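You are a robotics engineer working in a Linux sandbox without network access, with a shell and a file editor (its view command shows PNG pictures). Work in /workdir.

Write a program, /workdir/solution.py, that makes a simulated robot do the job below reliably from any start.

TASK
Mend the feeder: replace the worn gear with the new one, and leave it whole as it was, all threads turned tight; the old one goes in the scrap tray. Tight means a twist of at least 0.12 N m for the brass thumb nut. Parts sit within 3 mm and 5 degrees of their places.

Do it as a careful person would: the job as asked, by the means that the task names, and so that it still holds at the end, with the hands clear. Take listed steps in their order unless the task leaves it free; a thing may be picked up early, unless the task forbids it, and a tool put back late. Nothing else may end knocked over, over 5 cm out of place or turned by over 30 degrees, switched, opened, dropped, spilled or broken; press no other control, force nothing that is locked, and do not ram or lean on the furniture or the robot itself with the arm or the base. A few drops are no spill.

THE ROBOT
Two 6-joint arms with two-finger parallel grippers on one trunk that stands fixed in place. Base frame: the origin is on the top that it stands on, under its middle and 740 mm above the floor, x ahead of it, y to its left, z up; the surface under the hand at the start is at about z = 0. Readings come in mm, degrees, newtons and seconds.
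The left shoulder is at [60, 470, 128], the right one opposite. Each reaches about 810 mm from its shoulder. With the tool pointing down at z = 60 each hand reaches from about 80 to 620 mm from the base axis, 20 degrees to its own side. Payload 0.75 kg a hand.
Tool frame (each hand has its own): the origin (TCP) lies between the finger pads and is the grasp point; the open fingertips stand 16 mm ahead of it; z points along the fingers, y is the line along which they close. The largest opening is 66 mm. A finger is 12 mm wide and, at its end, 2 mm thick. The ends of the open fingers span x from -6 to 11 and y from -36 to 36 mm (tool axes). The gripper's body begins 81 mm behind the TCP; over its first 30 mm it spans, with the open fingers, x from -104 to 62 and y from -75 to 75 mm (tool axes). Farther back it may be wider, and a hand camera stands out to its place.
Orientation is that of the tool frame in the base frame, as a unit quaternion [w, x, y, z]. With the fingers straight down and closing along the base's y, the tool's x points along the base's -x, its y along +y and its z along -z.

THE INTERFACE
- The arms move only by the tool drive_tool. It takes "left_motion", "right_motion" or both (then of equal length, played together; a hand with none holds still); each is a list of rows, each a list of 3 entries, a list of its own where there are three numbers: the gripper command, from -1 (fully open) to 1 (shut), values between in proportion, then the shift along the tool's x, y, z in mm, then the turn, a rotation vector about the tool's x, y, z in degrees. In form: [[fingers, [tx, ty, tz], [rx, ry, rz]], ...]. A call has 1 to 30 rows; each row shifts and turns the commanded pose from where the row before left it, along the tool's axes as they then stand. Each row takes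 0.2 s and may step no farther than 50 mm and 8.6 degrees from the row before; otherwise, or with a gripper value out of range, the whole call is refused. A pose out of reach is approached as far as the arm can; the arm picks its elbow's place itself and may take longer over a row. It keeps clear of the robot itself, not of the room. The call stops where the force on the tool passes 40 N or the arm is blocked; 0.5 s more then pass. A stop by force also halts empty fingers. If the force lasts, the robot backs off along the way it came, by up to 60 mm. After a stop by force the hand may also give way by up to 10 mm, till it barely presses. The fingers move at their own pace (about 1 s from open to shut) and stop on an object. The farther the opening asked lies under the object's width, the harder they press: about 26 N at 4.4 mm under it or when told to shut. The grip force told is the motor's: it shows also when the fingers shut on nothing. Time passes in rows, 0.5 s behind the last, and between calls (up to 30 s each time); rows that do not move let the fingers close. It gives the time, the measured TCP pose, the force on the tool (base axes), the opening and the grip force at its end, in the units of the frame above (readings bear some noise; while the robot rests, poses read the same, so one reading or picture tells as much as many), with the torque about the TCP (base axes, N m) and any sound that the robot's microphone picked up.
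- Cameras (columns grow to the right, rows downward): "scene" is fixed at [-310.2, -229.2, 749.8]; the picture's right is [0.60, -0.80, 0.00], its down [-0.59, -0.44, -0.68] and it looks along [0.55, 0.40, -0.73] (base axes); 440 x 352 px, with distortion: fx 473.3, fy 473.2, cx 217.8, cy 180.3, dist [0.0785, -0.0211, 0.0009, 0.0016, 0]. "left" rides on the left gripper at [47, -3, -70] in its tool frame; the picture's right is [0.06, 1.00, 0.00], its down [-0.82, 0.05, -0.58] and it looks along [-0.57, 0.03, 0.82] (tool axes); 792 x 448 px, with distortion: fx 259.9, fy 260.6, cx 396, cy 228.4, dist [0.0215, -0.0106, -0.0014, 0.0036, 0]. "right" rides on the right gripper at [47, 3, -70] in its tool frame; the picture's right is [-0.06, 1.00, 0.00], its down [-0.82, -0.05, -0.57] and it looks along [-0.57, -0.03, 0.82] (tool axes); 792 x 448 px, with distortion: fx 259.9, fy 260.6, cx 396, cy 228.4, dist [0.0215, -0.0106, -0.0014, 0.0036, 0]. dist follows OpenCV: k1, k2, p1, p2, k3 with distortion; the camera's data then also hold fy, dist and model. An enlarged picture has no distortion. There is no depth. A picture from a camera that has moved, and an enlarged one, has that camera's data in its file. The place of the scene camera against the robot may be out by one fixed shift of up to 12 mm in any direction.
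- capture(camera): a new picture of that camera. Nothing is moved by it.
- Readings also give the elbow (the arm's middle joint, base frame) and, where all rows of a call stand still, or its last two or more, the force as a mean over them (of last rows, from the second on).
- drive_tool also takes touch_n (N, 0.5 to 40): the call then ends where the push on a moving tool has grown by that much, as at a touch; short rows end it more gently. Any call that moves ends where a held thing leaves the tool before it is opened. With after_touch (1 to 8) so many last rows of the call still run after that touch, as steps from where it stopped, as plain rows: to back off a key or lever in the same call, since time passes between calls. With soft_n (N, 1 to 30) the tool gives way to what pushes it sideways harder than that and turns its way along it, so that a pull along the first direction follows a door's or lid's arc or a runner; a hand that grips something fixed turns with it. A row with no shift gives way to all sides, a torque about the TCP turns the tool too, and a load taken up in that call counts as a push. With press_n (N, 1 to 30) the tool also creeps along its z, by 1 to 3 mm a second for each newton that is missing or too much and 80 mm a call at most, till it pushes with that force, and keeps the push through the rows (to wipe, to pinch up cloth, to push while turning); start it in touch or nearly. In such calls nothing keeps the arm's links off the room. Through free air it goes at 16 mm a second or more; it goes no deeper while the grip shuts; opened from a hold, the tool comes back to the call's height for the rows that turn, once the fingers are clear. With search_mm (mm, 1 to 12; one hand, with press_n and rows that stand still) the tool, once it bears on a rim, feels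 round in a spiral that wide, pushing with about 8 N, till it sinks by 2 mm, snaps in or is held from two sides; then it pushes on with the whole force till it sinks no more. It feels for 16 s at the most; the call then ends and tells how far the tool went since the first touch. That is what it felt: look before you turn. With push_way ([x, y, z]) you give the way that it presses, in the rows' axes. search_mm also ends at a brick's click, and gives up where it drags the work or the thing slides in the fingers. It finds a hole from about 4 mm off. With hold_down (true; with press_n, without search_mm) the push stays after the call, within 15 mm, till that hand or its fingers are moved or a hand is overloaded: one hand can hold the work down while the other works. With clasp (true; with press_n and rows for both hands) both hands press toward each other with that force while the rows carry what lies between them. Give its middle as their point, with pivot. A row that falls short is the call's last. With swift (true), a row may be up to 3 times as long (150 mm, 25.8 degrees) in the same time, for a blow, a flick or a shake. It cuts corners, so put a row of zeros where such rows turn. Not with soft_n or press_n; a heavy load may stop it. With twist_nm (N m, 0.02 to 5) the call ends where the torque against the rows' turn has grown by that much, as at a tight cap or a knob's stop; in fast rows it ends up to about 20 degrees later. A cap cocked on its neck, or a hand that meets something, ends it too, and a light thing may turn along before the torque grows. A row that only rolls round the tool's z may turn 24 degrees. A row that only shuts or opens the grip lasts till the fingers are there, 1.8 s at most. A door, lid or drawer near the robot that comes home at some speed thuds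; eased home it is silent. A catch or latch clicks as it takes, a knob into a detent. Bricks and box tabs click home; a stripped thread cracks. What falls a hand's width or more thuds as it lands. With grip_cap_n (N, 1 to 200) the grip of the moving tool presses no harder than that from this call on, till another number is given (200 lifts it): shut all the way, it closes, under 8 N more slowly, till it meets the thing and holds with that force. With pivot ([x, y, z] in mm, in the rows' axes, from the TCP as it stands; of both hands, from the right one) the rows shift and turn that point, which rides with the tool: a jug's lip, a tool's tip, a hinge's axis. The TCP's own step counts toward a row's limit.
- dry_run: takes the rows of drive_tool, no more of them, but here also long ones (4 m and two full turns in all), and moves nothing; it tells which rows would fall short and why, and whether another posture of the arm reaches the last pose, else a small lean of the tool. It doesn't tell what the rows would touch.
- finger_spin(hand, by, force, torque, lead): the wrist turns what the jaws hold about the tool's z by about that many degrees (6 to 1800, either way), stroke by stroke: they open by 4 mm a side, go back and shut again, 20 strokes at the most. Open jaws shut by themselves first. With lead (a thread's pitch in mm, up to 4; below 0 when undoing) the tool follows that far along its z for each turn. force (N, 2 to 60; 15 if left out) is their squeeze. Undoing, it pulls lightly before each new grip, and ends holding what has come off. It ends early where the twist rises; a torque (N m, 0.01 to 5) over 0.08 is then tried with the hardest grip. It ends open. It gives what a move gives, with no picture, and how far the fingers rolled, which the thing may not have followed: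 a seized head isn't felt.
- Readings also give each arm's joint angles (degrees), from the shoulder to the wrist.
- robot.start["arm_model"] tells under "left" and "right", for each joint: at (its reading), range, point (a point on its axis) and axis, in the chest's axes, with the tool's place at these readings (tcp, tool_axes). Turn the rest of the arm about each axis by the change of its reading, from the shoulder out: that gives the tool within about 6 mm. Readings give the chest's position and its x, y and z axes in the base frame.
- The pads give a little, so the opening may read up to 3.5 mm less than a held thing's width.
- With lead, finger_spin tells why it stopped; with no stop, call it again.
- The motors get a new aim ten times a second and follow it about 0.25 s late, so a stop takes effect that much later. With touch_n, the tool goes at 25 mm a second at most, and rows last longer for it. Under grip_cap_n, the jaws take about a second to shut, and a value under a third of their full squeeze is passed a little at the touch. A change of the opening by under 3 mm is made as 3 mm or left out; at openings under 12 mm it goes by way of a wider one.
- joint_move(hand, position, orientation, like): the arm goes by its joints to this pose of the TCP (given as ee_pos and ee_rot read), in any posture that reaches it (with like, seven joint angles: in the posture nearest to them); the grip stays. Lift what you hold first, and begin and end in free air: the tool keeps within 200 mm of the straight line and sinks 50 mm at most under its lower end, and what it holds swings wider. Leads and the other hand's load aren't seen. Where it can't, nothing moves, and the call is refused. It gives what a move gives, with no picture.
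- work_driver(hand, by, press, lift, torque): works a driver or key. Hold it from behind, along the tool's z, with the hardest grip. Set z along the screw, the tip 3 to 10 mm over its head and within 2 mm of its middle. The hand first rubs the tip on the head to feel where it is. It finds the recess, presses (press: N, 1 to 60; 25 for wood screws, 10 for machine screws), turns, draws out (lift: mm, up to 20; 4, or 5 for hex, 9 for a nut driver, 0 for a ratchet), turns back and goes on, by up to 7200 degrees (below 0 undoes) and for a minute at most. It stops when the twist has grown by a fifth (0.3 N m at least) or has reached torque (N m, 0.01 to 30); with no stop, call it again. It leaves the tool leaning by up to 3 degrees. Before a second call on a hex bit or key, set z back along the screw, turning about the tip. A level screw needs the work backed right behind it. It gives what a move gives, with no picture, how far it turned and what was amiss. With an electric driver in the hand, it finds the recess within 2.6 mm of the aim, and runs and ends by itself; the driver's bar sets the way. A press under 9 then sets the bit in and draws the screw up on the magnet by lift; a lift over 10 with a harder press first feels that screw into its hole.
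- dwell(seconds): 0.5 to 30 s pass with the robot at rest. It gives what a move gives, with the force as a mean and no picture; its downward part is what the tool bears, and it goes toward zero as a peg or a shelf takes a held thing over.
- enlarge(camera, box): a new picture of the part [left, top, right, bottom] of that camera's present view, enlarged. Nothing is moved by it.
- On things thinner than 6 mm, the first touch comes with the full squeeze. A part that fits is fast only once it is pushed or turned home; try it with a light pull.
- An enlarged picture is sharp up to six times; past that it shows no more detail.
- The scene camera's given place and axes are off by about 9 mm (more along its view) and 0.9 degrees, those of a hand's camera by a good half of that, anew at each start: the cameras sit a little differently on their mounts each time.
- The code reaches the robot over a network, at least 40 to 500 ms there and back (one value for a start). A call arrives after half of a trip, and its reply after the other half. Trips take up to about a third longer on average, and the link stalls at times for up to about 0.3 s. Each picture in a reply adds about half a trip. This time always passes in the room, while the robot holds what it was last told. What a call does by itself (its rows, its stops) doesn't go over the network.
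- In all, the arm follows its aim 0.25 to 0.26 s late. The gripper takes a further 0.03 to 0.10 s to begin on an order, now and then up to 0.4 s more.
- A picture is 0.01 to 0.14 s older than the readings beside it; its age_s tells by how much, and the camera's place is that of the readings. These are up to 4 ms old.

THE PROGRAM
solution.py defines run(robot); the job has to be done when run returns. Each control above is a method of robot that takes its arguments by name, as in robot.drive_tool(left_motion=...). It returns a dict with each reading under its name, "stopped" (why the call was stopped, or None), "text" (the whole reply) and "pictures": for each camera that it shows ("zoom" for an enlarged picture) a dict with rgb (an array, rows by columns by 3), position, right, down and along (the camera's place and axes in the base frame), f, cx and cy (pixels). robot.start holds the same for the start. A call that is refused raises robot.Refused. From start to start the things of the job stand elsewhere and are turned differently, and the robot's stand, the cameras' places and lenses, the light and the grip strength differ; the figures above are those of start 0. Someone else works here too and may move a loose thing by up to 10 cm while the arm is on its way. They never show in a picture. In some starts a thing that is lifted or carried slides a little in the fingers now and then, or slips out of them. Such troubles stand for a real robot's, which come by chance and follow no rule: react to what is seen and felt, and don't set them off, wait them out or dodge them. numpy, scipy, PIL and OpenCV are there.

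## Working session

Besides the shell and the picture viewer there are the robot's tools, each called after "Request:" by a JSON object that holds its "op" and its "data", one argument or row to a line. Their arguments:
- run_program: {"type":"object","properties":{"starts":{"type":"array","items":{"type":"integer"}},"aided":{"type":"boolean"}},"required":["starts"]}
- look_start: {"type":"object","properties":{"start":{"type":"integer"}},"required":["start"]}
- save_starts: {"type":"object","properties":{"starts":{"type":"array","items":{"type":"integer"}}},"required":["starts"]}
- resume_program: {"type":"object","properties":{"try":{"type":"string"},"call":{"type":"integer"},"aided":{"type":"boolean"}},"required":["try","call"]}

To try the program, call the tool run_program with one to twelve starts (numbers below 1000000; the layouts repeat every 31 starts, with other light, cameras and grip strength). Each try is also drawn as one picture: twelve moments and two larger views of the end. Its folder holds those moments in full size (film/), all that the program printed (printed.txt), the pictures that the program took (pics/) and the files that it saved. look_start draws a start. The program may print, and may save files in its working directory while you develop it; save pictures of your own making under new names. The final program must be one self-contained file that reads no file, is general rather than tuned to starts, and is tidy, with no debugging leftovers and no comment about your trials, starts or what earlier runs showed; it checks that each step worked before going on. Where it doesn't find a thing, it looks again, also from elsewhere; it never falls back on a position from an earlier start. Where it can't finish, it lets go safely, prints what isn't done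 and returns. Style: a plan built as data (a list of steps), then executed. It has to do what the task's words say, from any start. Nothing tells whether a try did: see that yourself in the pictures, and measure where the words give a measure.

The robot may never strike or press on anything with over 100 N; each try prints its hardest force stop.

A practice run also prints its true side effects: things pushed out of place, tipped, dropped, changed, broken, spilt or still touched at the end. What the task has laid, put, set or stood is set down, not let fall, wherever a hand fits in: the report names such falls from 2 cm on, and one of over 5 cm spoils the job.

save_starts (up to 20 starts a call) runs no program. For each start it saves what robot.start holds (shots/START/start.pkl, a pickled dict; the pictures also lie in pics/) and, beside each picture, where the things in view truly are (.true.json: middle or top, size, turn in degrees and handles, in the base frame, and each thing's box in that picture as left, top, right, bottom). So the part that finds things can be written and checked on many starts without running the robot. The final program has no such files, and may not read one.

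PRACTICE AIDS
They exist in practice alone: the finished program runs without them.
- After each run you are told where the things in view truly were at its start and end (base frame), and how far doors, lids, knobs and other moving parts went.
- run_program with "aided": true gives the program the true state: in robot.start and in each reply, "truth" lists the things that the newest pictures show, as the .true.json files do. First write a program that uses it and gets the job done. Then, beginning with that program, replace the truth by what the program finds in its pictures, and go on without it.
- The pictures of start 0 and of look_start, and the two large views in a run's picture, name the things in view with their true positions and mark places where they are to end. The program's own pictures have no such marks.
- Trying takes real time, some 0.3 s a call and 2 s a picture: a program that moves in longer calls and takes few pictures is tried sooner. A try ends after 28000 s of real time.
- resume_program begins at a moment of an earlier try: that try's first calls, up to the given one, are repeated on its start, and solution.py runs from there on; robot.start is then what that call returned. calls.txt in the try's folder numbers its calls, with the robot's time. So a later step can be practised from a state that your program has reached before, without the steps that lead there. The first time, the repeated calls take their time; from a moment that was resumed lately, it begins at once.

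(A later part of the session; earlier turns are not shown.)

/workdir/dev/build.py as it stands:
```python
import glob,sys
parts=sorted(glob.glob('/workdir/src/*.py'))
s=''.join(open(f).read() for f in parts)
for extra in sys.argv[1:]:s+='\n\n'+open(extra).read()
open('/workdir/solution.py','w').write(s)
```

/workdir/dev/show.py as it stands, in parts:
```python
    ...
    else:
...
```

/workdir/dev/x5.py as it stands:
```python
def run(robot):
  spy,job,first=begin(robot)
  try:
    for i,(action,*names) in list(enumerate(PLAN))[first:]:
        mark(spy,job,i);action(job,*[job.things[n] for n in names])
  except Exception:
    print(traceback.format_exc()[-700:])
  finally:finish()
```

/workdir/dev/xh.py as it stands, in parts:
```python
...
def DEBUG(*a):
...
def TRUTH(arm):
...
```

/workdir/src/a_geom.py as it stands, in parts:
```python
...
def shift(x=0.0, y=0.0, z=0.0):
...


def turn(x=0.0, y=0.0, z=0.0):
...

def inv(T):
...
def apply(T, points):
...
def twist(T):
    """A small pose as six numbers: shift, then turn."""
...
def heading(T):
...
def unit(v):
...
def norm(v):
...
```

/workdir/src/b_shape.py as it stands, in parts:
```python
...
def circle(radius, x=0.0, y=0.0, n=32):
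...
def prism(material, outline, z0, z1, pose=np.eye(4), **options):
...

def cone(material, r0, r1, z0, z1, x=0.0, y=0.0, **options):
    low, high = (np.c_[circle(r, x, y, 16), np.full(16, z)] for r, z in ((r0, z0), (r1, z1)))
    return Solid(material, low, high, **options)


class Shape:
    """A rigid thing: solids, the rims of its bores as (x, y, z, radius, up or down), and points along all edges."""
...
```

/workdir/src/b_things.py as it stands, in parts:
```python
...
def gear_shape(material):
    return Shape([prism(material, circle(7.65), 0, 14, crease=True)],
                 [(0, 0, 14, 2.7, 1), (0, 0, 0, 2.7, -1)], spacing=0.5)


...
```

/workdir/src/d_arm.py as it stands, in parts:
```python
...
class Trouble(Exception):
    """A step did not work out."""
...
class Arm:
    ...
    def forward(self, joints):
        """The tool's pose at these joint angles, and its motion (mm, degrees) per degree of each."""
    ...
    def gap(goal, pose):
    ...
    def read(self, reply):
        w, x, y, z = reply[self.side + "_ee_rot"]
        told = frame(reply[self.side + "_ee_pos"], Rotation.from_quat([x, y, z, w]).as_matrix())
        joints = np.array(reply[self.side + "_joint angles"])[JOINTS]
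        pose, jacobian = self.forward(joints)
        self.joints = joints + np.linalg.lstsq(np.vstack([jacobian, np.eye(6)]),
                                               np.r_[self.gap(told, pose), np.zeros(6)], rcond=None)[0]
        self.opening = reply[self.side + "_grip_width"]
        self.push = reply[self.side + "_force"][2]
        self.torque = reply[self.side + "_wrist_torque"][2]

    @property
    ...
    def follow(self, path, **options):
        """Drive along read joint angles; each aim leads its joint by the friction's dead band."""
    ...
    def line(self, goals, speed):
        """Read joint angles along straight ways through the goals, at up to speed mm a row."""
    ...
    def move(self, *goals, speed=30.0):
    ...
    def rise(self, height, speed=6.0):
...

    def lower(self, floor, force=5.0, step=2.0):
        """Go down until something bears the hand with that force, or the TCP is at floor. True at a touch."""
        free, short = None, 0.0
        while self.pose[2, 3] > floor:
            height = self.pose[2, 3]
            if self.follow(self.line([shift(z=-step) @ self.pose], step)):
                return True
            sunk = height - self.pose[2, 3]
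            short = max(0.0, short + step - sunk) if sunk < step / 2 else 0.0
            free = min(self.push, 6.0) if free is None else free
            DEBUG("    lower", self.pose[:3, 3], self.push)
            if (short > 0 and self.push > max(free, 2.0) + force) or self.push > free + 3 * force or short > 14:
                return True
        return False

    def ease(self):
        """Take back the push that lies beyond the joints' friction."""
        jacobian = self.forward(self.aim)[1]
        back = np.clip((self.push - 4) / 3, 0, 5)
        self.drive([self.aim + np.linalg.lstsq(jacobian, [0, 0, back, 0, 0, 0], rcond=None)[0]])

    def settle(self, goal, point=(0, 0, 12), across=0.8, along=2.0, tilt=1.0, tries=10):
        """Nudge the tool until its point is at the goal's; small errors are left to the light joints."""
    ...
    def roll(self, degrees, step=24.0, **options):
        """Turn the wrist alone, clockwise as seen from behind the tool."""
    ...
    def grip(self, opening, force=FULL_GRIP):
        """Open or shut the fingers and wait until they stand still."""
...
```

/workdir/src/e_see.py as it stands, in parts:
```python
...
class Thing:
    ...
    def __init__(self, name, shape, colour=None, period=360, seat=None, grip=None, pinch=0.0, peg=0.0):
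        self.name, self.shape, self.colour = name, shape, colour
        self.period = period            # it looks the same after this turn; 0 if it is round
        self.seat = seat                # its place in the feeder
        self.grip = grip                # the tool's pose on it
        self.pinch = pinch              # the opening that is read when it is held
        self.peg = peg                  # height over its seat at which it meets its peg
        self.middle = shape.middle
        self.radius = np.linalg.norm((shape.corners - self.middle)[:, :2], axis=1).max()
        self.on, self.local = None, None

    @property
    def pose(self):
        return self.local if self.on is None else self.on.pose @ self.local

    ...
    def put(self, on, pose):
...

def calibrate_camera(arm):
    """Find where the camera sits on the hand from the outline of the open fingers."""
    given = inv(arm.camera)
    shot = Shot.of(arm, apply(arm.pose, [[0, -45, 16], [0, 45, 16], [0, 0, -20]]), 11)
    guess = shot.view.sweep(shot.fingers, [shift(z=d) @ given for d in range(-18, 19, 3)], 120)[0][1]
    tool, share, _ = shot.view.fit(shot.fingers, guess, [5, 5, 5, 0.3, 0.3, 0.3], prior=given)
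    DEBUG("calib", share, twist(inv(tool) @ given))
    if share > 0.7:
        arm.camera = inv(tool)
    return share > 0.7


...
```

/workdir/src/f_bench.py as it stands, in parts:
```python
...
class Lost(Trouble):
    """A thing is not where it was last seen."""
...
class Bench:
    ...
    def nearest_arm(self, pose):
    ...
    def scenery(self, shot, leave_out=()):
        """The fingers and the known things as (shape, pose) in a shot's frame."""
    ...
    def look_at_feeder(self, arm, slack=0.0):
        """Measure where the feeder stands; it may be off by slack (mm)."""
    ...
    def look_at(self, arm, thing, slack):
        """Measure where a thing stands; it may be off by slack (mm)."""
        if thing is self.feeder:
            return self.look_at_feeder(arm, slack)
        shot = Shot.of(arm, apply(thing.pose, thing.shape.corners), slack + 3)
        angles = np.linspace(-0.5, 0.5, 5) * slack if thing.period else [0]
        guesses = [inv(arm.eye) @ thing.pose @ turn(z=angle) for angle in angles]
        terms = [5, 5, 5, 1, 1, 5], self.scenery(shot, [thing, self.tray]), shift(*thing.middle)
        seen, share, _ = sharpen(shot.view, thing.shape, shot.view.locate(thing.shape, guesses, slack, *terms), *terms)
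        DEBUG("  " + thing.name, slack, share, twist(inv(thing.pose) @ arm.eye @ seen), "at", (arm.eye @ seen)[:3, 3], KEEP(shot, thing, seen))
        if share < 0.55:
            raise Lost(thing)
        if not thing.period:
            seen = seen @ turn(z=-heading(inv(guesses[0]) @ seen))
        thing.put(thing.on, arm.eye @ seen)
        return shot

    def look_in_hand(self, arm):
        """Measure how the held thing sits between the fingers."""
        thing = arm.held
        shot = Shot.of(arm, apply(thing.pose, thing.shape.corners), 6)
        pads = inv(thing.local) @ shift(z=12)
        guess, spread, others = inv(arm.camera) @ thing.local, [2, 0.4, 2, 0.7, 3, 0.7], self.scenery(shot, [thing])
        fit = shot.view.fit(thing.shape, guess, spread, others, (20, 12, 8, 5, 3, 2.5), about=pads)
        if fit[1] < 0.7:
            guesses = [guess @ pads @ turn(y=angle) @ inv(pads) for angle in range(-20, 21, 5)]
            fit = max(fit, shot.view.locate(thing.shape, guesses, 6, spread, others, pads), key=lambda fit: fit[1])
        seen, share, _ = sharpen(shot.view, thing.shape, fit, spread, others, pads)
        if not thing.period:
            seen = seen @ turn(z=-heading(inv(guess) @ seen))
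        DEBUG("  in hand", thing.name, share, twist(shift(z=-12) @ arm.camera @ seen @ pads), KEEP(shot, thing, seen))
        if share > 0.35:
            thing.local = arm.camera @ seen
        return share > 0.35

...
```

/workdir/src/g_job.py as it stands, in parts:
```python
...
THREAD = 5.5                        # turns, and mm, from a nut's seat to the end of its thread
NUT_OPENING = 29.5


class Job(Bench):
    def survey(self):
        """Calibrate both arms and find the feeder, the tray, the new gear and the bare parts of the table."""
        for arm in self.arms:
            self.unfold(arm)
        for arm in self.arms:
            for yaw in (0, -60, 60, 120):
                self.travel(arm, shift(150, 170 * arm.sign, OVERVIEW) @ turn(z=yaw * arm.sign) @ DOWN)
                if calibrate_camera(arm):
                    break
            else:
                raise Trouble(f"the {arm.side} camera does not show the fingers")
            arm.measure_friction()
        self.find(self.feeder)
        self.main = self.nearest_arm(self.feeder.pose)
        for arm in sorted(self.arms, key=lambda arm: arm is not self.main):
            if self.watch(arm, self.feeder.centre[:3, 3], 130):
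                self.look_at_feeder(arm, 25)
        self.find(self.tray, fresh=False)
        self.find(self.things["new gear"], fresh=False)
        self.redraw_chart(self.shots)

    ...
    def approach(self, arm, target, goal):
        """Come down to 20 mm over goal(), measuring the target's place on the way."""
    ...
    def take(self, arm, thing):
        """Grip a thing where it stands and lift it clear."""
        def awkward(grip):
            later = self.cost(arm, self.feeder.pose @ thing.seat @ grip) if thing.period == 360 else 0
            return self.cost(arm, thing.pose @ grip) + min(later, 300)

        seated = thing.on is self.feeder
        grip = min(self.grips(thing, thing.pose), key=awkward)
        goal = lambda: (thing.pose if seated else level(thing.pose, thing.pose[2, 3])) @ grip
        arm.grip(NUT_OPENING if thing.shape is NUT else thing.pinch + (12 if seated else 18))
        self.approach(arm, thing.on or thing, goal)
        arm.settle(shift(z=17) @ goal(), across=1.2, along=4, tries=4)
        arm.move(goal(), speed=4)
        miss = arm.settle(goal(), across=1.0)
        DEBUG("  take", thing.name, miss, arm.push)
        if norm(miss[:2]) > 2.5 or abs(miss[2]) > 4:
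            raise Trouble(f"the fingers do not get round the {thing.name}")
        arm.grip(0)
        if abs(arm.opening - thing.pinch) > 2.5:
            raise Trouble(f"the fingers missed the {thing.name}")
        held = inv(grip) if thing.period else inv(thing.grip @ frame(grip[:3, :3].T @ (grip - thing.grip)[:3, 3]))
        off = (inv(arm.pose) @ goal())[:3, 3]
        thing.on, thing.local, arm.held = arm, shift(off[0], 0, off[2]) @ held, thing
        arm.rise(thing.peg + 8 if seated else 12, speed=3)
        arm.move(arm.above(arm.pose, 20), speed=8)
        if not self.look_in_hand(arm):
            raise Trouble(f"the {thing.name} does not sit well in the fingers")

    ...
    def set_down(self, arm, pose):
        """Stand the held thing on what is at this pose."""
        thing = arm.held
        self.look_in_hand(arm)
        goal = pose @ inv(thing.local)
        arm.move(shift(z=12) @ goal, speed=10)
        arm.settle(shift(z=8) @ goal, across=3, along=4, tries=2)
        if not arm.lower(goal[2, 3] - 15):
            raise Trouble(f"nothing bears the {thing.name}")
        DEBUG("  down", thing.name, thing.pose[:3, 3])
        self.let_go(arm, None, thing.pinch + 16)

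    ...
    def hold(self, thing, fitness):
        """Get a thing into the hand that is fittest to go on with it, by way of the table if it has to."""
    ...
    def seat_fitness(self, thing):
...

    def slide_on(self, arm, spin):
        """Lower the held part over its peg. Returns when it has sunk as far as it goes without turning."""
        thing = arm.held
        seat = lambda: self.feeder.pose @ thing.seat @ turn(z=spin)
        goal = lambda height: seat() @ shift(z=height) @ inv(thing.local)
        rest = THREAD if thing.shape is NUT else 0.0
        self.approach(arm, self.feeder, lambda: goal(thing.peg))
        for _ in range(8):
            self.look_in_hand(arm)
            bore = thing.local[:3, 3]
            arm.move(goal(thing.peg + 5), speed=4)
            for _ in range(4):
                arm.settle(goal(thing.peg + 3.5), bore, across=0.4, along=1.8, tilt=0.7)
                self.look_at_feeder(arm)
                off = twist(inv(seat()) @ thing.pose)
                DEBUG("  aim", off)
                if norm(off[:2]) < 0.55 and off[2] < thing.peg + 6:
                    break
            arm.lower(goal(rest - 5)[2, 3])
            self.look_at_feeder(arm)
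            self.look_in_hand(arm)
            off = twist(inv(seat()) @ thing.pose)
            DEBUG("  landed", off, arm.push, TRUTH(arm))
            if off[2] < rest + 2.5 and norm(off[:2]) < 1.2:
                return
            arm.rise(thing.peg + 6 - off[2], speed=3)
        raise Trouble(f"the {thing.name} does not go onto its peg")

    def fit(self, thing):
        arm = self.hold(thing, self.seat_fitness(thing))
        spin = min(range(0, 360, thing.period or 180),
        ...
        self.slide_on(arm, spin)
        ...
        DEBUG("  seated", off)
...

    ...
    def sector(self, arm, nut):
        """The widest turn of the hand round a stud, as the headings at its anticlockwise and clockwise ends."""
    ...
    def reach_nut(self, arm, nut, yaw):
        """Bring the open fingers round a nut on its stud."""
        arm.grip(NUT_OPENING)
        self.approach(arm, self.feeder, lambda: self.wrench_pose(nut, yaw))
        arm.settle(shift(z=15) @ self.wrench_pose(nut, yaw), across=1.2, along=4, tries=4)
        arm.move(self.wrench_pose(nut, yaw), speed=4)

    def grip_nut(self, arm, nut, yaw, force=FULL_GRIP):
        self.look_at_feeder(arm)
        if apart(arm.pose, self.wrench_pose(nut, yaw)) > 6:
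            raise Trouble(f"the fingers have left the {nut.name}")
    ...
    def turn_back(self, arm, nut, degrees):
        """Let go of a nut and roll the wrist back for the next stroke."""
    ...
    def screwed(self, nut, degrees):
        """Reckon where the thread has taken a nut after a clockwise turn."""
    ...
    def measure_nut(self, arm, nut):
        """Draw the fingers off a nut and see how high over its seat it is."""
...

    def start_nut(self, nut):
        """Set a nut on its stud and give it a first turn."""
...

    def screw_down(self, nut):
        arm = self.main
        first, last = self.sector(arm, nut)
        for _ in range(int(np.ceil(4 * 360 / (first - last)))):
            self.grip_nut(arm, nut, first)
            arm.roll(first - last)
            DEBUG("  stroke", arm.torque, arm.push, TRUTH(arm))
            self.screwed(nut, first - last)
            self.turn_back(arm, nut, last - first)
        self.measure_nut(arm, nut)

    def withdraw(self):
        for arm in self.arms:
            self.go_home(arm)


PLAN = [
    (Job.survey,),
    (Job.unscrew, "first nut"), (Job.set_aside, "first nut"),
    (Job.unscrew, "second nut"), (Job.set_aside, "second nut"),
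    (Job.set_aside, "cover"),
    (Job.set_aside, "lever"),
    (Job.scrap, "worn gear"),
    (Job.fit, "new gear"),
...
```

```bash
cd /workdir; python3 - <<'E'
p='src/d_arm.py';s=open(p).read()
old=s[s.index("    def lower(self"):s.index("    def ease(self")]
new='''    def nod(self, depth):
        """Sink by the shoulder alone, which leaves the sticking joints of the wrist at rest."""
        drop = -self.forward(self.joints + self.bias)[1][2, 1]
        return self.follow([self.joints + [0, depth / drop, 0, 0, 0, 0]])

    def lower(self, depth, force=5.0, step=2.0):
        """Go down by that depth, or until something bears the hand with that force. True at a touch."""
        floor, free, short = self.pose[2, 3] - depth, None, 0.0
        while self.pose[2, 3] > floor:
            height = self.pose[2, 3]
            if self.nod(step) if depth < 12 else self.follow(self.line([shift(z=-step) @ self.pose], step)):
                return True
            sunk = height - self.pose[2, 3]
            short = max(0.0, short + step - sunk) if sunk < step / 2 else 0.0
            free = min(self.push, 6.0) if free is None else free
            DEBUG("    lower", self.pose[:3, 3], self.push)
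            if (short > 0 and self.push > max(free, 2.0) + force) or self.push > free + 3 * force or short > 14:
                return True
        return False

'''
s=s.replace(old,new)
s=s.replace('''        self.torque = reply[self.side + "_wrist_torque"][2]
''','''        self.torque = told[:3, 2] @ reply[self.side + "_wrist_torque"]
''')
open(p,'w').write(s)

p='src/e_see.py';s=open(p).read()
s=s.replace('''        self.on, self.local = None, None

    @property
    def pose''','''        self.on, self.local = None, None
        self.farther = 0.0              # how much farther from the camera it is in the hand than it looks

    @property
    def pose''')
open(p,'w').write(s)

p='src/f_bench.py';s=open(p).read()
s=s.replace('''        guess, spread, others = inv(arm.camera) @ thing.local, [2, 0.4, 2, 0.7, 3, 0.7], self.scenery(shot, [thing])
''','''        guess, spread, others = inv(arm.camera) @ thing.local, [2, 0.4, 2, 0.7, 3, 0.7], self.scenery(shot, [thing])
        guess = recede(guess, thing, -thing.farther)
''')
s=s.replace('''        DEBUG("  in hand", thing.name''','''        seen = recede(seen, thing, thing.farther)
        DEBUG("  in hand", thing.name''')
open(p,'w').write(s)

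p='src/e_see.py';s=open(p).read()
s=s.replace('''def calibrate_camera(arm):''','''def recede(seen, thing, distance):
    """A pose in a camera's frame, moved away along the line of sight to the thing's top."""
    return shift(*(distance * unit(apply(seen, thing.middle * [1, 1, 2])))) @ seen


def calibrate_camera(arm):''')
open(p,'w').write(s)

p='src/g_job.py';s=open(p).read()
old=s[s.index("    def slide_on(self"):s.index("    def fit(self")]
new='''    def offset(self, thing, spin):
        """How far a part is from its seat, in the feeder's axes."""
        return twist(inv(self.feeder.pose @ thing.seat @ turn(z=spin)) @ thing.pose)

    def over_seat(self, thing, spin, height):
        """The pose of the hand that holds a part so high over its seat."""
        return self.feeder.pose @ thing.seat @ turn(z=spin) @ shift(z=height) @ inv(thing.local)

    def touch_peg(self, arm, spin, aside):
        """Aim the held part's bore at its peg and lower it lightly. Gives its height over the seat."""
        thing = arm.held
        self.look_in_hand(arm)
        bore = thing.local[:3, 3]
        arm.move(self.over_seat(thing, spin, thing.peg + 4.5), speed=4)
        for _ in range(3):
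            goal = lambda: self.over_seat(thing, spin, thing.peg + 3) @ shift(*aside)
            arm.settle(goal(), bore, across=0.45, along=1.5, tilt=0.8, tries=6)
            self.look_at_feeder(arm)
            miss = arm.gap(goal() @ shift(*bore), arm.pose @ shift(*bore))
            DEBUG("  aim", aside, miss)
            if norm(miss[:2]) < 0.6 and miss[2] > -2.5:
                break
        if not arm.lower(self.offset(thing, spin)[2] - thing.peg + 4, force=4, step=1.5):
            arm.lower(thing.peg + 2, force=6)
        self.look_at_feeder(arm)
        self.look_in_hand(arm)
        DEBUG("  landed", self.offset(thing, spin), arm.push, TRUTH(arm))
        return self.offset(thing, spin)[2]

    def felt_height(self, arm, spin, height):
        """The held part rests at a known height, which tells its distance from the camera better than its size does."""
        thing = arm.held
        seen = inv(arm.eye) @ thing.pose
        slope = (arm.eye @ recede(seen, thing, 1) - thing.pose)[2, 3]
        farther = np.clip(thing.farther + (height - self.offset(thing, spin)[2]) / slope, -4, 4)
        thing.put(arm, arm.eye @ recede(seen, thing, farther - thing.farther))
        thing.farther = farther
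        DEBUG("  felt", farther, self.offset(thing, spin))

    def slide_on(self, arm, spin):
        """Lower the held part over its peg and down to its seat."""
        thing = arm.held
        self.approach(arm, self.feeder, lambda: self.over_seat(thing, spin, thing.peg))
        for aside in ASIDES:
            height = self.touch_peg(arm, spin, aside)
            if height < 3:
                return
            if height > thing.peg - 3.5:
                self.felt_height(arm, spin, thing.peg)
            arm.rise(thing.peg + 5 - height, speed=3)
        raise Trouble(f"the {thing.name} does not go onto its peg")

'''
s=s.replace(old,new)
s=s.replace('''NUT_OPENING = 29.5
''','''NUT_OPENING = 29.5
ASIDES = [(0, 0)] * 3 + [(0.8, 0), (-0.8, 0), (0, 0), (0, 0.7), (0, -0.7), (1.5, 0), (-1.5, 0)]
''')
s=s.replace('''        if not arm.lower(goal[2, 3] - 15):''','''        if not arm.lower(arm.pose[2, 3] - goal[2, 3] + 15):''')
s=s.replace('''        thing.on, thing.local, arm.held = arm, shift(off[0], 0, off[2]) @ held, thing
''','''        thing.on, thing.local, thing.farther, arm.held = arm, shift(off[0], 0, off[2]) @ held, 0.0, thing
''')
old=s[s.index("    def start_nut(self"):s.index("    def screw_down(self")]
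new='''    def caught(self, arm, spin):
        """Pull lightly at the held nut to learn whether its thread has caught."""
        nut = arm.held
        for _ in range(8):
            arm.nod(-1.5)
            DEBUG("    pull", self.offset(nut, spin), arm.push)
            if self.offset(nut, spin)[2] > nut.peg + 2 or arm.push < -9:
                break
        self.look_at_feeder(arm)
        self.look_in_hand(arm)
        DEBUG("  pulled", self.offset(nut, spin), arm.push, TRUTH(arm))
        return self.offset(nut, spin)[2] < nut.peg + 0.7

    def start_nut(self, nut):
        """Set a nut on its stud and give it a first turn."""
        arm = self.hold(nut, lambda arm: 0 if arm is self.main else np.inf)
        first, last = self.sector(arm, nut)
        spin = first - heading(self.feeder.pose)
        self.approach(arm, self.feeder, lambda: self.over_seat(nut, spin, nut.peg))
        for aside in ASIDES:
            self.touch_peg(arm, spin, aside)
            if norm(self.offset(nut, spin)[:2]) < 1.3:
                arm.roll(first - last, 12)
                self.look_at_feeder(arm)
                DEBUG("  started", self.offset(nut, spin), arm.push, arm.torque, TRUTH(arm))
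                if self.caught(arm, spin):
                    break
                arm.rise(3, speed=3)
                arm.roll(last - first)
            else:
                self.felt_height(arm, spin, nut.peg)
                arm.rise(5, speed=3)
        else:
            raise Trouble(f"the {nut.name} does not catch its thread")
        nut.on, nut.local = self.feeder, nut.seat @ shift(z=THREAD)
        arm.nod(1.5)
        self.turn_back(arm, nut, last - first)

'''
s=s.replace(old,new)
old=s[s.index("    def screw_down(self"):s.index("    def withdraw(self")]
new='''    def screw_down(self, nut):
        arm = self.main
        first, last = self.sector(arm, nut)
        for _ in range(12):
            self.grip_nut(arm, nut, first)
            before = arm.joints[5]
            stopped = arm.roll(first - last, 24 if nut.local[2, 3] - nut.seat[2, 3] > 1.8 else 8, twist_nm=0.08)
            turned = abs(arm.joints[5] - before)
            DEBUG("  stroke", turned, arm.torque, arm.push, nut.local[2, 3], TRUTH(arm))
            self.screwed(nut, turned)
            if stopped:
                for _ in range(14):
                    arm.roll(2)
                    DEBUG("    tight", abs(arm.joints[5] - before), arm.aim[5] - arm.joints[5], arm.torque)
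                    if abs(arm.torque) > 0.35:
                        break
                DEBUG(TRUTH(arm))
                self.turn_back(arm, nut, -turned)
                break
            self.turn_back(arm, nut, -turned)
        self.measure_nut(arm, nut)

'''
s=s.replace(old,new)
open(p,'w').write(s)
E
python3 dev/build.py dev/xh.py dev/x5.py
```

```text
(no output)
```

Request:
{"op": "resume_program", "data": {
  "try": "020_start7",
  "call": 339,
  "aided": true
}}

```text
start 7: the program ran to its end; ended at 509 s after 42 calls; force stops 0; side effects: none; picture: runs/023_start7/film.png
truly, at the start (base frame, mm): filament feeder middle [144.0, -11.0, 46.0], turned 106.0 degrees; new gear middle [132.0, -181.0, 16.0], turned 99.0 degrees; idler lever middle [149.0, 5.0, 68.0], turned 106.0 degrees; feeder cover middle [144.0, -11.0, 89.0], turned 106.0 degrees; brass thumb nut middle [154.0, -45.0, 93.0], turned 106.0 degrees; worn gear middle [144.0, -11.0, 65.0], turned 106.0 degrees; scrap tray top [43.0, 197.0, 4.0], turned 65.0 degrees; scrap tray middle [43.0, 197.0, 11.0], turned 65.0 degrees; spares board middle [95.0, -223.0, 8.0], turned 110.0 degrees
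truly, at the end (base frame, mm): filament feeder middle [146.0, -16.0, 46.0], turned 102.0 degrees; new gear middle [146.0, -16.0, 65.0], turned 114.0 degrees; idler lever middle [16.0, -130.0, 10.0], turned 87.0 degrees; feeder cover middle [201.0, -339.0, 9.0], turned 88.0 degrees; brass thumb nut middle [192.0, -160.0, 7.0], turned -89.0 degrees; brass thumb nut middle [168.0, 148.0, 7.0], turned -118.0 degrees; worn gear middle [46.0, 198.0, 11.0], turned 4.0 degrees; scrap tray top [43.0, 197.0, 4.0], turned 65.0 degrees; spares board middle [95.0, -223.0, 8.0], turned 110.0 degrees; scrap tray middle [43.0, 197.0, 11.0], turned 65.0 degrees; feeder leaflet middle [-170.0, -26.0, 133.0], turned 94.0 degrees
resume /workdir/runs/020_start7/state.pkl 8 0.0
468 == step 8 fit ('new gear',) call 1
476   new gear 25 0.87 [ 1.1  -0.12  9.83  0.69  0.66 -0.37] at [ 132.91 -175.43   10.77] #0
478   new gear 6 0.72 [ 0.12 -0.14  0.01  0.57  0.1  -0.02] at [ 133.02 -175.57   10.78] #1
482   take new gear [ 0.12  0.2   1.6   0.6  -0.32  0.26] -6.00
486   in hand new gear 0.77 [-0.23  0.    0.42 -0.06  0.73 -0.  ] #2
488   feeder 25 0.87 [ 0.01 -0.17 -0.11 -0.08 -0.    0.05] at [145.48 -10.76   0.25] #3
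490   feeder 0 0.90 [ 0.01 -0.68  0.35 -0.15  0.01 -0.11] at [146.28 -11.95   0.35] #4
490   in hand new gear 0.71 [ 0.09 -0.01 -0.19 -0.06  0.02  0.  ] #5
498     settle 6  [-0.38  0.33 -0.4   0.47 -0.31 -0.04]
498   feeder 0.00 0.89 [ 0.16 -0.09 -0.05  0.02 -0.03  0.07] at [145.58 -11.96  -0.04] #6
498   aim (0, 0) [-0.29  0.47 -0.44  0.49 -0.28  0.02]
499     lower [148.05 -12.32  92.63] -0.30
500     lower [147.04 -11.92  91.42] 1.40
501     lower [147.15 -11.63  89.3 ] 2.80
502     lower [147.05 -11.71  86.78] 1.80
502     lower [147.17 -11.77  83.05] 3.60
503     lower [147.   -11.68  79.86] 4.30
504     lower [147.1  -11.65  79.47] 12.30
504   feeder 0.00 0.88 [-0.09  0.48  0.01  0.47 -0.   -0.11] at [145.24 -12.33   0.01] #7
504   in hand new gear 0.75 [-0.11  0.    0.26 -0.01  0.15 -0.  ] #8
504   landed [ 0.31 -0.42  0.89 -0.4  -1.28  0.25] 12.30 [('t feeder', [146.0, -16.0, 46.0], 102.0, 0), ('new gear', [146.0, -16.0, 65.0], 114.0, 1)]
508   feeder 0.00 0.89 [ 0.22 -0.24 -0.47  0.07 -0.02 -0.01] at [147.34 -11.49  -0.47] #9
508   new gear 5 0.51 [ 0.14  0.21 -0.55  0.1   0.21 -0.28] at [147.93 -11.68  58.35] #10
Traceback (most recent call last):
  File "solution.py", line 1577, in run
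    mark(spy,job,i);action(job,*[job.things[n] for n in names])
                    ~~~~~~^^^^^^^^^^^^^^^^^^^^^^^^^^^^^^^^^^^^^
  File "solution.py", line 1352, in fit
    self.let_go(arm, self.feeder, thing.pinch + 12)
    ~~~~~~~~~~~^^^^^^^^^^^^^^^^^^^^^^^^^^^^^^^^^^^^
  File "solution.py", line 1238, in let_go
    self.look_at(arm, thing, 5)
    ~~~~~~~~~~~~^^^^^^^^^^^^^^^
  File "solution.py", line 1039, in look_at
    raise Lost(thing)
<run_path>.Lost: the new gear is not to be seen
```

```bash
cd /workdir/dev; python3 show.py 023_start7 1 2 8 10 -c 4 -h 380
```

```text
(no output)
```

View /workdir/tmp/m.png

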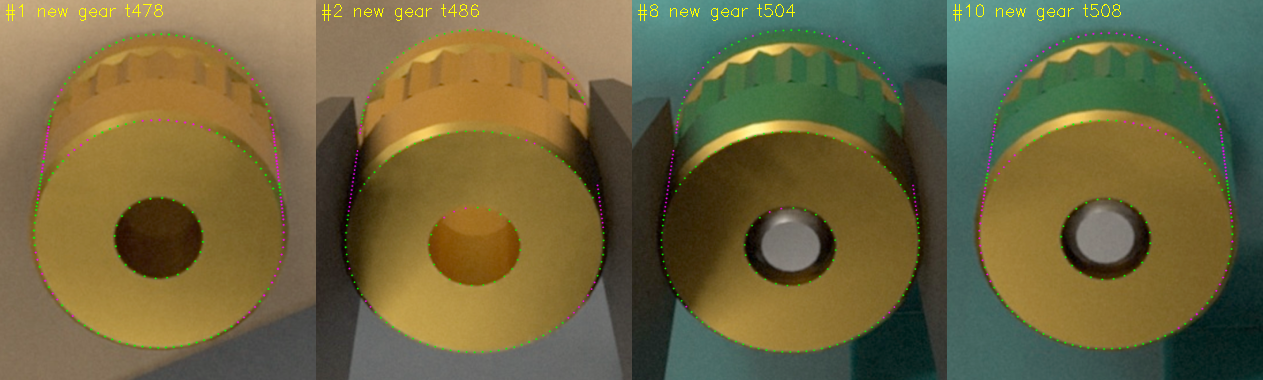

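```bash
cd /workdir; python3 - <<'E'
p='src/b_shape.py';s=open(p).read()
s=s.replace('''def cone(material, r0, r1, z0, z1, x=0.0, y=0.0, **options):
    low, high = (np.c_[circle(r, x, y, 16), np.full(16, z)] for r, z in ((r0, z0), (r1, z1)))''','''def cone(material, r0, r1, z0, z1, x=0.0, y=0.0, n=16, **options):
    low, high = (np.c_[circle(r, x, y, n), np.full(n, z)] for r, z in ((r0, z0), (r1, z1)))''')
open(p,'w').write(s)
p='src/b_things.py';s=open(p).read()
s=s.replace('''Shape([prism(material, circle(7.65), 0, 14, crease=True)],''','''Shape([cone(material, 8.0, 7.65, 0, 14, n=32, crease=True)],''')
open(p,'w').write(s)
p='src/f_bench.py';s=open(p).read()
s=s.replace('''        if share < 0.55:
            raise Lost(thing)''','''        if share < (0.55 if slack > 10 else 0.4):
            raise Lost(thing)''')
open(p,'w').write(s)
E
python3 dev/build.py dev/xh.py dev/x5.py
```

```text
(no output)
```

Request:
{"op": "resume_program", "data": {
  "try": "020_start7",
  "call": 339,
  "aided": true
}}

```text
start 7: the program ran to its end; ended at 621 s after 155 calls; force stops 0; side effects: feeder nut1 is still touched; picture: runs/024_start7/film.png
truly, at the start (base frame, mm): filament feeder middle [144.0, -11.0, 46.0], turned 106.0 degrees; new gear middle [132.0, -181.0, 16.0], turned 99.0 degrees; idler lever middle [149.0, 5.0, 68.0], turned 106.0 degrees; feeder cover middle [144.0, -11.0, 89.0], turned 106.0 degrees; brass thumb nut middle [154.0, -45.0, 93.0], turned 106.0 degrees; worn gear middle [144.0, -11.0, 65.0], turned 106.0 degrees; scrap tray top [43.0, 197.0, 4.0], turned 65.0 degrees; scrap tray middle [43.0, 197.0, 11.0], turned 65.0 degrees; spares board middle [95.0, -223.0, 8.0], turned 110.0 degrees
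truly, at the end (base frame, mm): filament feeder middle [146.0, -16.0, 46.0], turned 102.0 degrees; idler lever middle [152.0, 1.0, 68.0], turned 102.0 degrees; feeder cover middle [146.0, -16.0, 89.0], turned 102.0 degrees; brass thumb nut middle [192.0, -160.0, 7.0], turned -89.0 degrees; brass thumb nut middle [167.0, 148.0, 38.0], turned -118.0 degrees; worn gear middle [46.0, 198.0, 11.0], turned 4.0 degrees; scrap tray top [43.0, 197.0, 4.0], turned 65.0 degrees; scrap tray middle [43.0, 197.0, 11.0], turned 65.0 degrees; spares board middle [95.0, -223.0, 8.0], turned 110.0 degrees; feeder leaflet middle [-170.0, -26.0, 133.0], turned 94.0 degrees
  take cover [ 0.24  0.13  1.22 -0.25  0.13 -0.03] 4.70
572   in hand cover 0.79 [ 0.73 -0.04 -0.56  0.13 -0.27  0.18] #25
576   feeder 25 0.98 [ 0.02 -0.02  0.14  0.07 -0.13 -0.03] at [146.32 -10.16   0.23] #26
579   feeder 0 0.99 [ 0.29 -0.51  0.16 -0.1  -0.12 -0.09] at [145.54 -11.64   0.18] #27
579   in hand cover 0.91 [ 0.   -0.02  1.53  0.04  0.55  0.05] #28
586   feeder 0.00 0.96 [-0.33  0.09 -0.05 -0.05  0.05  0.02] at [145.09 -12.9   -0.04] #29
586   aim (0, 0) [-0.1  -0.36 -0.32 -0.08 -0.06  0.05]
587     lower [144.17 -10.13 117.78] -1.10
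588     lower [144.18 -10.03 115.86] 0.60
589     lower [144.58 -10.19 111.93] -2.30
589     lower [144.1   -9.48 109.54] 3.80
590     lower [144.2   -9.18 106.33] 5.30
591     lower [144.    -9.25 104.62] 9.10
592     lower [144.01  -9.34 104.23] 14.60
592   feeder 0.00 0.94 [0.29 0.03 0.22 0.   0.04 0.04] at [144.63 -12.47   0.22] #30
592   in hand cover 0.95 [-0.08 -0.   -0.09  0.02 -0.3  -0.  ] #31
592   landed [ 0.62 -0.07 -0.06  0.35  0.56  0.33] 14.60 [('t feeder', [146.0, -16.0, 46.0], 102.0, 0), ('new gear', [146.0, -16.0, 65.0], 112.0, 0), ('er lever', [152.0, 1.0, 68.0], 102.0, 0), ('er cover', [146.0, -16.0, 89.0], 102.0, 0)]
596   feeder 0.00 0.97 [ 0.15  0.13 -0.26  0.05 -0.06  0.  ] at [144.44 -12.07  -0.26] #32
596   cover 5 0.96 [-0.1   0.14 -0.1  -0.12 -0.03  0.05] at [144.59 -11.82  79.83] #33
596   seated [ 0.61  0.03 -0.17  0.18  0.54  0.35]
597 == step 11 start_nut ('first nut',) call 136
606   first nut 25 0.92 [-0.16  1.75  0.17 -0.03 -0.03 -3.49] at [169.89 144.68  -0.01] #34
608   first nut 6 0.93 [-0.54 -0.34 -0.34  0.27  0.2  -3.46] at [169.33 144.98  -0.35] #35
617   take first nut [ 0.05  0.81  0.36 -0.27 -0.    0.16] -3.20
621   in hand first nut 0.86 [-0.29  0.02 -0.31 -0.02  0.13  0.  ] #36
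ck (most recent call last):
  File "solution.py", line 1577, in run
    mark(spy,job,i);action(job,*[job.things[n] for n in names])
                    ~~~~~~^^^^^^^^^^^^^^^^^^^^^^^^^^^^^^^^^^^^^
  File "solution.py", line 1445, in start_nut
    arm = self.hold(nut, lambda arm: 0 if arm is self.main else np.inf)
  File "solution.py", line 1273, in hold
    self.park(thing.on, [thing.on, able[0]])
    ~~~~~~~~~^^^^^^^^^^^^^^^^^^^^^^^^^^^^^^^
  File "solution.py", line 1255, in park
    pose = self.free_place(thing, arms)
  File "solution.py", line 1147, in free_place
    raise Trouble(f"there is no free place for the {thing.name}")
<run_path>.Trouble: there is no free place for the first nut
```

```bash
cd /workdir; grep -v "lower" runs/024_start7/printed.txt | cut -c1-170 | head -48; python3 - <<'E'
p='src/g_job.py';s=open(p).read()
s=s.replace('''        arm = self.main
        last, first = self.sector(arm, nut)''','''        arm = self.nearest_arm(nut.pose)
        last, first = self.sector(arm, nut)''')
s=s.replace('''        arm = self.hold(nut, lambda arm: 0 if arm is self.main else np.inf)''','''        arm = self.hold(nut, self.seat_fitness(nut))''')
s=s.replace('''        self.turn_back(arm, nut, last - first)

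    def screw_down(self, nut):
        arm = self.main
        first, last = self.sector(arm, nut)
''','''        arm.grip(NUT_OPENING)
        self.measure_nut(arm, nut)

    def screw_down(self, nut):
        arm = self.nearest_arm(nut.pose)
        first, last = self.sector(arm, nut)
        self.reach_nut(arm, nut, first)
''')
s=s.replace('''        self.main = self.nearest_arm(self.feeder.pose)
        for arm in sorted(self.arms, key=lambda arm: arm is not self.main):''','''        for arm in self.arms:''')
open(p,'w').write(s)
E
python3 dev/build.py dev/xh.py dev/x5.py; grep "== step" runs/024_start7/printed.txt; tail -3 runs/024_start7/calls.txt; head -3 runs/024_start7/calls.txt
```

```text
resume /workdir/runs/020_start7/state.pkl 8 0.0
468 == step 8 fit ('new gear',) call 1
476   new gear 25 0.85 [ 1.79 -0.13  8.69  0.79 -0.23 -0.02] at [ 133.59 -175.46    9.63] #0
478   new gear 6 0.72 [ 0.32 -0.03  0.02  0.69 -0.29 -0.76] at [ 133.91 -175.49    9.64] #1
482   take new gear [-0.16 -0.58  0.75  0.39 -0.16 -0.19] -4.70
485   in hand new gear 0.83 [ 0.19  0.01 -0.32  0.25 -0.27 -0.  ] #2
488   feeder 25 0.95 [ 0.01 -0.   -0.03 -0.   -0.01 -0.  ] at [145.51 -10.44   0.32] #3
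490   feeder 0 0.91 [-0.01 -0.88  0.11 -0.05 -0.   -0.04] at [145.97 -12.22   0.11] #4
490   in hand new gear 0.81 [ 0.11  0.02 -0.22 -0.06 -0.03 -0.  ] #5
498     settle 6  [ 1.15  0.93  0.81  0.63 -0.05  0.14]
498   feeder 0.00 0.89 [-0.02  0.11  0.12  0.14  0.03  0.04] at [145.6  -12.41   0.13] #6
498   aim (0, 0) [1.22 0.97 0.94 0.57 0.07 0.18]
504   feeder 0.00 0.88 [-0.26 -0.09  0.13 -0.16  0.01  0.03] at [146.33 -12.31   0.13] #7
504   aim (0, 0) [ 0.37 -0.37 -0.57  0.49 -0.16  0.06]
510   feeder 0.00 0.91 [-0.04 -0.18 -0.    0.02 -0.05 -0.04] at [145.78 -12.42   0.  ] #8
510   in hand new gear 0.66 [-0.03 -0.04  0.11 -0.16  0.12 -0.  ] #9
510   landed [-0.08 -0.13  0.31 -1.05 -1.47 -0.3 ] 14.10 [('t feeder', [146.0, -16.0, 46.0], 102.0, 0), ('new gear', [146.0, -16.0, 65.0], 112.0, 1)]
514   feeder 0.00 0.93 [ 0.57  0.75 -0.29  0.12 -0.03  0.04] at [145.05 -12.3   -0.29] #10
514   new gear 5 0.52 [ 0.09 -0.31  0.18  0.16  0.52  0.5 ] at [145.26 -12.41  58.39] #11
514   seated [-0.04 -0.42  0.39 -0.86 -0.85 -0.31]
516 == step 9 fit ('lever',) call 51
521   lever 25 1.00 [-1.43 -0.21 -0.24  0.06  0.24  0.01] at [ -11.52 -121.37   -0.5 ] #12
523   lever 6 0.94 [-0.18 -0.44  0.51 -0.15  0.17 -0.03] at [ -11.08 -121.55    0.01] #13
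528   take lever [-0.56  0.29  0.43  0.56  0.11  0.08] -0.10
532   in hand lever 0.72 [-0.2  -0.11  0.8  -0.23 -0.09 -0.03] #14
536   feeder 25 0.96 [-0.01 -0.09  0.04 -0.02 -0.01 -0.02] at [146.87 -11.6   -0.19] #15
539   feeder 0 0.95 [-0.45  0.31 -0.02  0.37  0.02 -0.17] at [144.7  -11.71   0.01] #16
539   in hand lever 0.83 [ 0.07 -0.04 -0.06 -0.04  0.02 -0.08] #17
547     settle 6  [-0.45 -0.51  0.77  0.04  0.14 -0.18]
547   feeder 0.00 0.92 [-0.14 -0.26 -0.02  0.04  0.07 -0.04] at [146.22 -11.19  -0.03] #18
547   aim (0, 0) [-0.11 -0.46  0.75 -0.04  0.17 -0.22]
553   feeder 0.00 0.84 [-0.23  0.09  0.56  0.01  0.11 -0.05] at [146.51 -10.98   0.56] #19
553   in hand lever 0.83 [-0.13 -0.06  0.43  0.01 -0.66 -0.06] #20
553   landed [-0.12 -0.25 -0.71 -0.42  0.61  0.26] 12.10 [('t feeder', [146.0, -16.0, 46.0], 102.0, 0), ('new gear', [146.0, -16.0, 65.0], 112.0, 0), ('er lever', [152.0,
557   feeder 0.00 0.94 [ 0.74  0.05 -0.77  0.23 -0.16  0.01] at [146.29  -9.61  -0.77] #21
557   lever 5 0.90 [ 0.16  0.73  1.03  0.4  -0.44 -0.13] at [123.71   4.29  58.23] #22
557   seated [ 0.07  0.37  0.22 -0.05  0.1   0.11]
559 == step 10 fit ('cover',) call 95
564   cover 25 0.97 [ 0.97 -2.64  0.22  0.11 -0.79  0.12] at [ 206.08 -333.28   -0.2 ] #23
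565   cover 6 0.85 [-0.01  0.29  0.46  0.02  0.03  0.04] at [ 205.79 -333.3     0.26] #24
568   take cover [ 0.24  0.13  1.22 -0.25  0.13 -0.03] 4.70
572   in hand cover 0.79 [ 0.73 -0.04 -0.56  0.13 -0.27  0.18] #25
576   feeder 25 0.98 [ 0.02 -0.02  0.14  0.07 -0.13 -0.03] at [146.32 -10.16   0.23] #26
579   feeder 0 0.99 [ 0.29 -0.51  0.16 -0.1  -0.12 -0.09] at [145.54 -11.64   0.18] #27
579   in hand cover 0.91 [ 0.   -0.02  1.53  0.04  0.55  0.05] #28
586   feeder 0.00 0.96 [-0.33  0.09 -0.05 -0.05  0.05  0.02] at [145.09 -12.9   -0.04] #29
586   aim (0, 0) [-0.1  -0.36 -0.32 -0.08 -0.06  0.05]
592   feeder 0.00 0.94 [0.29 0.03 0.22 0.   0.04 0.04] at [144.63 -12.47   0.22] #30
468 == step 8 fit ('new gear',) call 1
516 == step 9 fit ('lever',) call 51
559 == step 10 fit ('cover',) call 95
597 == step 11 start_nut ('first nut',) call 136
492 619.5 s drive_tool
493 620.8 s drive_tool
494 620.9 s enlarge
1 1.2 s dwell
2 2.1 s drive_tool
3 4.4 s drive_tool
```

Request:
{"op": "resume_program", "data": {
  "try": "024_start7",
  "call": 475,
  "aided": true
}}

```text
start 7: the program ran to its end; ended at 938 s after 273 calls; force stops 0; side effects: none; picture: runs/025_start7/film.png
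truly, at the start (base frame, mm): filament feeder middle [144.0, -11.0, 46.0], turned 106.0 degrees; new gear middle [132.0, -181.0, 16.0], turned 99.0 degrees; idler lever middle [149.0, 5.0, 68.0], turned 106.0 degrees; feeder cover middle [144.0, -11.0, 89.0], turned 106.0 degrees; brass thumb nut middle [154.0, -45.0, 93.0], turned 106.0 degrees; worn gear middle [144.0, -11.0, 65.0], turned 106.0 degrees; scrap tray top [43.0, 197.0, 4.0], turned 65.0 degrees; scrap tray middle [43.0, 197.0, 11.0], turned 65.0 degrees; spares board middle [95.0, -223.0, 8.0], turned 110.0 degrees
truly, at the end (base frame, mm): filament feeder middle [143.0, -11.0, 46.0], turned 92.0 degrees; idler lever middle [152.0, 5.0, 68.0], turned 93.0 degrees; feeder cover middle [143.0, -11.0, 89.0], turned 92.0 degrees; brass thumb nut middle [145.0, -46.0, 93.0], turned -119.0 degrees; brass thumb nut middle [142.0, 24.0, 93.0], turned 153.0 degrees; worn gear middle [46.0, 198.0, 11.0], turned 4.0 degrees; scrap tray top [43.0, 197.0, 4.0], turned 65.0 degrees; spares board middle [95.0, -223.0, 8.0], turned 110.0 degrees; scrap tray middle [43.0, 197.0, 11.0], turned 65.0 degrees
94.0], 30.0, 0), ('humb nut', [141.0, 28.0, 93.0], 156.0, 0)]
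879   feeder 0.00 0.90 [-2.39  0.56  0.16  0.11  0.02 -1.54] at [140.88  -3.91   0.15] #47
884   grip [-0.08  0.78 -0.09  0.38 -0.07  0.15] 23.00 87.23
895   stroke 299.09 -0.05 0.00 87.23 [('t feeder', [144.0, -9.0, 46.0], 94.0, 0), ('new gear', [144.0, -9.0, 65.0], 105.0, 0), ('er lever', [152.0, 7.0, 68.0], 94.0, 0), ('er cover', [144.0, -9.0, 89.0], 94.0, 0), ('humb nut', [147.0, -44.0, 94.0], 92.0, 0), ('humb nut', [142.0, 26.0, 93.0], 155.0, 0)]
899   feeder 0.00 0.90 [-2.27  0.15  0.04 -0.03 -0.02 -0.99] at [141.55  -5.96   0.04] #48
902   grip [ 0.22 -0.39 -1.23  0.25  0.02 -0.03] 23.40 86.40
912     TEXT stopped in row 9 (right hand): the torque grew by the amount asked; the commanded pose is now the measured one
912     STOPPED stopped in row 9 (right hand): the torque grew by the amount asked; the commanded pose is now the measured one [144.56 -42.05 112.31]
912   stroke 213.05 0.17 0.50 86.40 [('t feeder', [143.0, -11.0, 46.0], 92.0, 0), ('new gear', [143.0, -11.0, 65.0], 103.0, 0), ('er lever', [152.0, 5.0, 68.0], 93.0, 0), ('er cover', [143.0, -11.0, 89.0], 92.0, 0), ('humb nut', [145.0, -46.0, 93.0], -113.0, 0), ('humb nut', [142.0, 24.0, 93.0], 153.0, 0)]
913     tight 212.94 2.11 -0.13
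914     tight 214.33 2.72 -0.24
914     tight 216.10 2.95 -0.27
915     tight 218.10 2.95 -0.30
916     tight 220.15 2.89 -0.23
917     tight 222.24 2.80 -0.22
918     tight 224.43 2.61 -0.23
918     tight 226.37 2.67 -0.16
919     tight 228.29 2.76 -0.22
920     tight 230.43 2.62 -0.21
921     tight 231.97 3.07 -0.28
922     tight 233.85 3.19 -0.29
922     tight 235.72 3.33 -0.32
923     tight 238.12 2.92 -0.24
923 [('t feeder', [143.0, -11.0, 46.0], 92.0, 0), ('new gear', [143.0, -11.0, 65.0], 103.0, 0), ('er lever', [152.0, 5.0, 68.0], 93.0, 0), ('er cover', [143.0, -11.0, 89.0], 92.0, 0), ('humb nut', [145.0, -46.0, 93.0], -119.0, 0), ('humb nut', [142.0, 24.0, 93.0], 153.0, 0)]
928   feeder 0.00 0.93 [-1.22  1.34 -0.16  0.18 -0.1  -1.77] at [140.27  -7.42  -0.16] #49
928   second nut 4 0.89 [-0.33  0.27  0.06 -0.68  0.23 -1.77] at [144.01 -43.13  86.07] #50
928   nut at [-0.33  0.27  0.06] [('t feeder', [143.0, -11.0, 46.0], 92.0, 0), ('new gear', [143.0, -11.0, 65.0], 103.0, 0), ('er lever', [152.0, 5.0, 68.0], 93.0, 0), ('er cover', [143.0, -11.0, 89.0], 92.0, 0), ('humb nut', [145.0, -46.0, 93.0], -119.0, 0), ('humb nut', [142.0, 24.0, 93.0], 153.0, 0)]
930 == step 15 withdraw () call 271
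```

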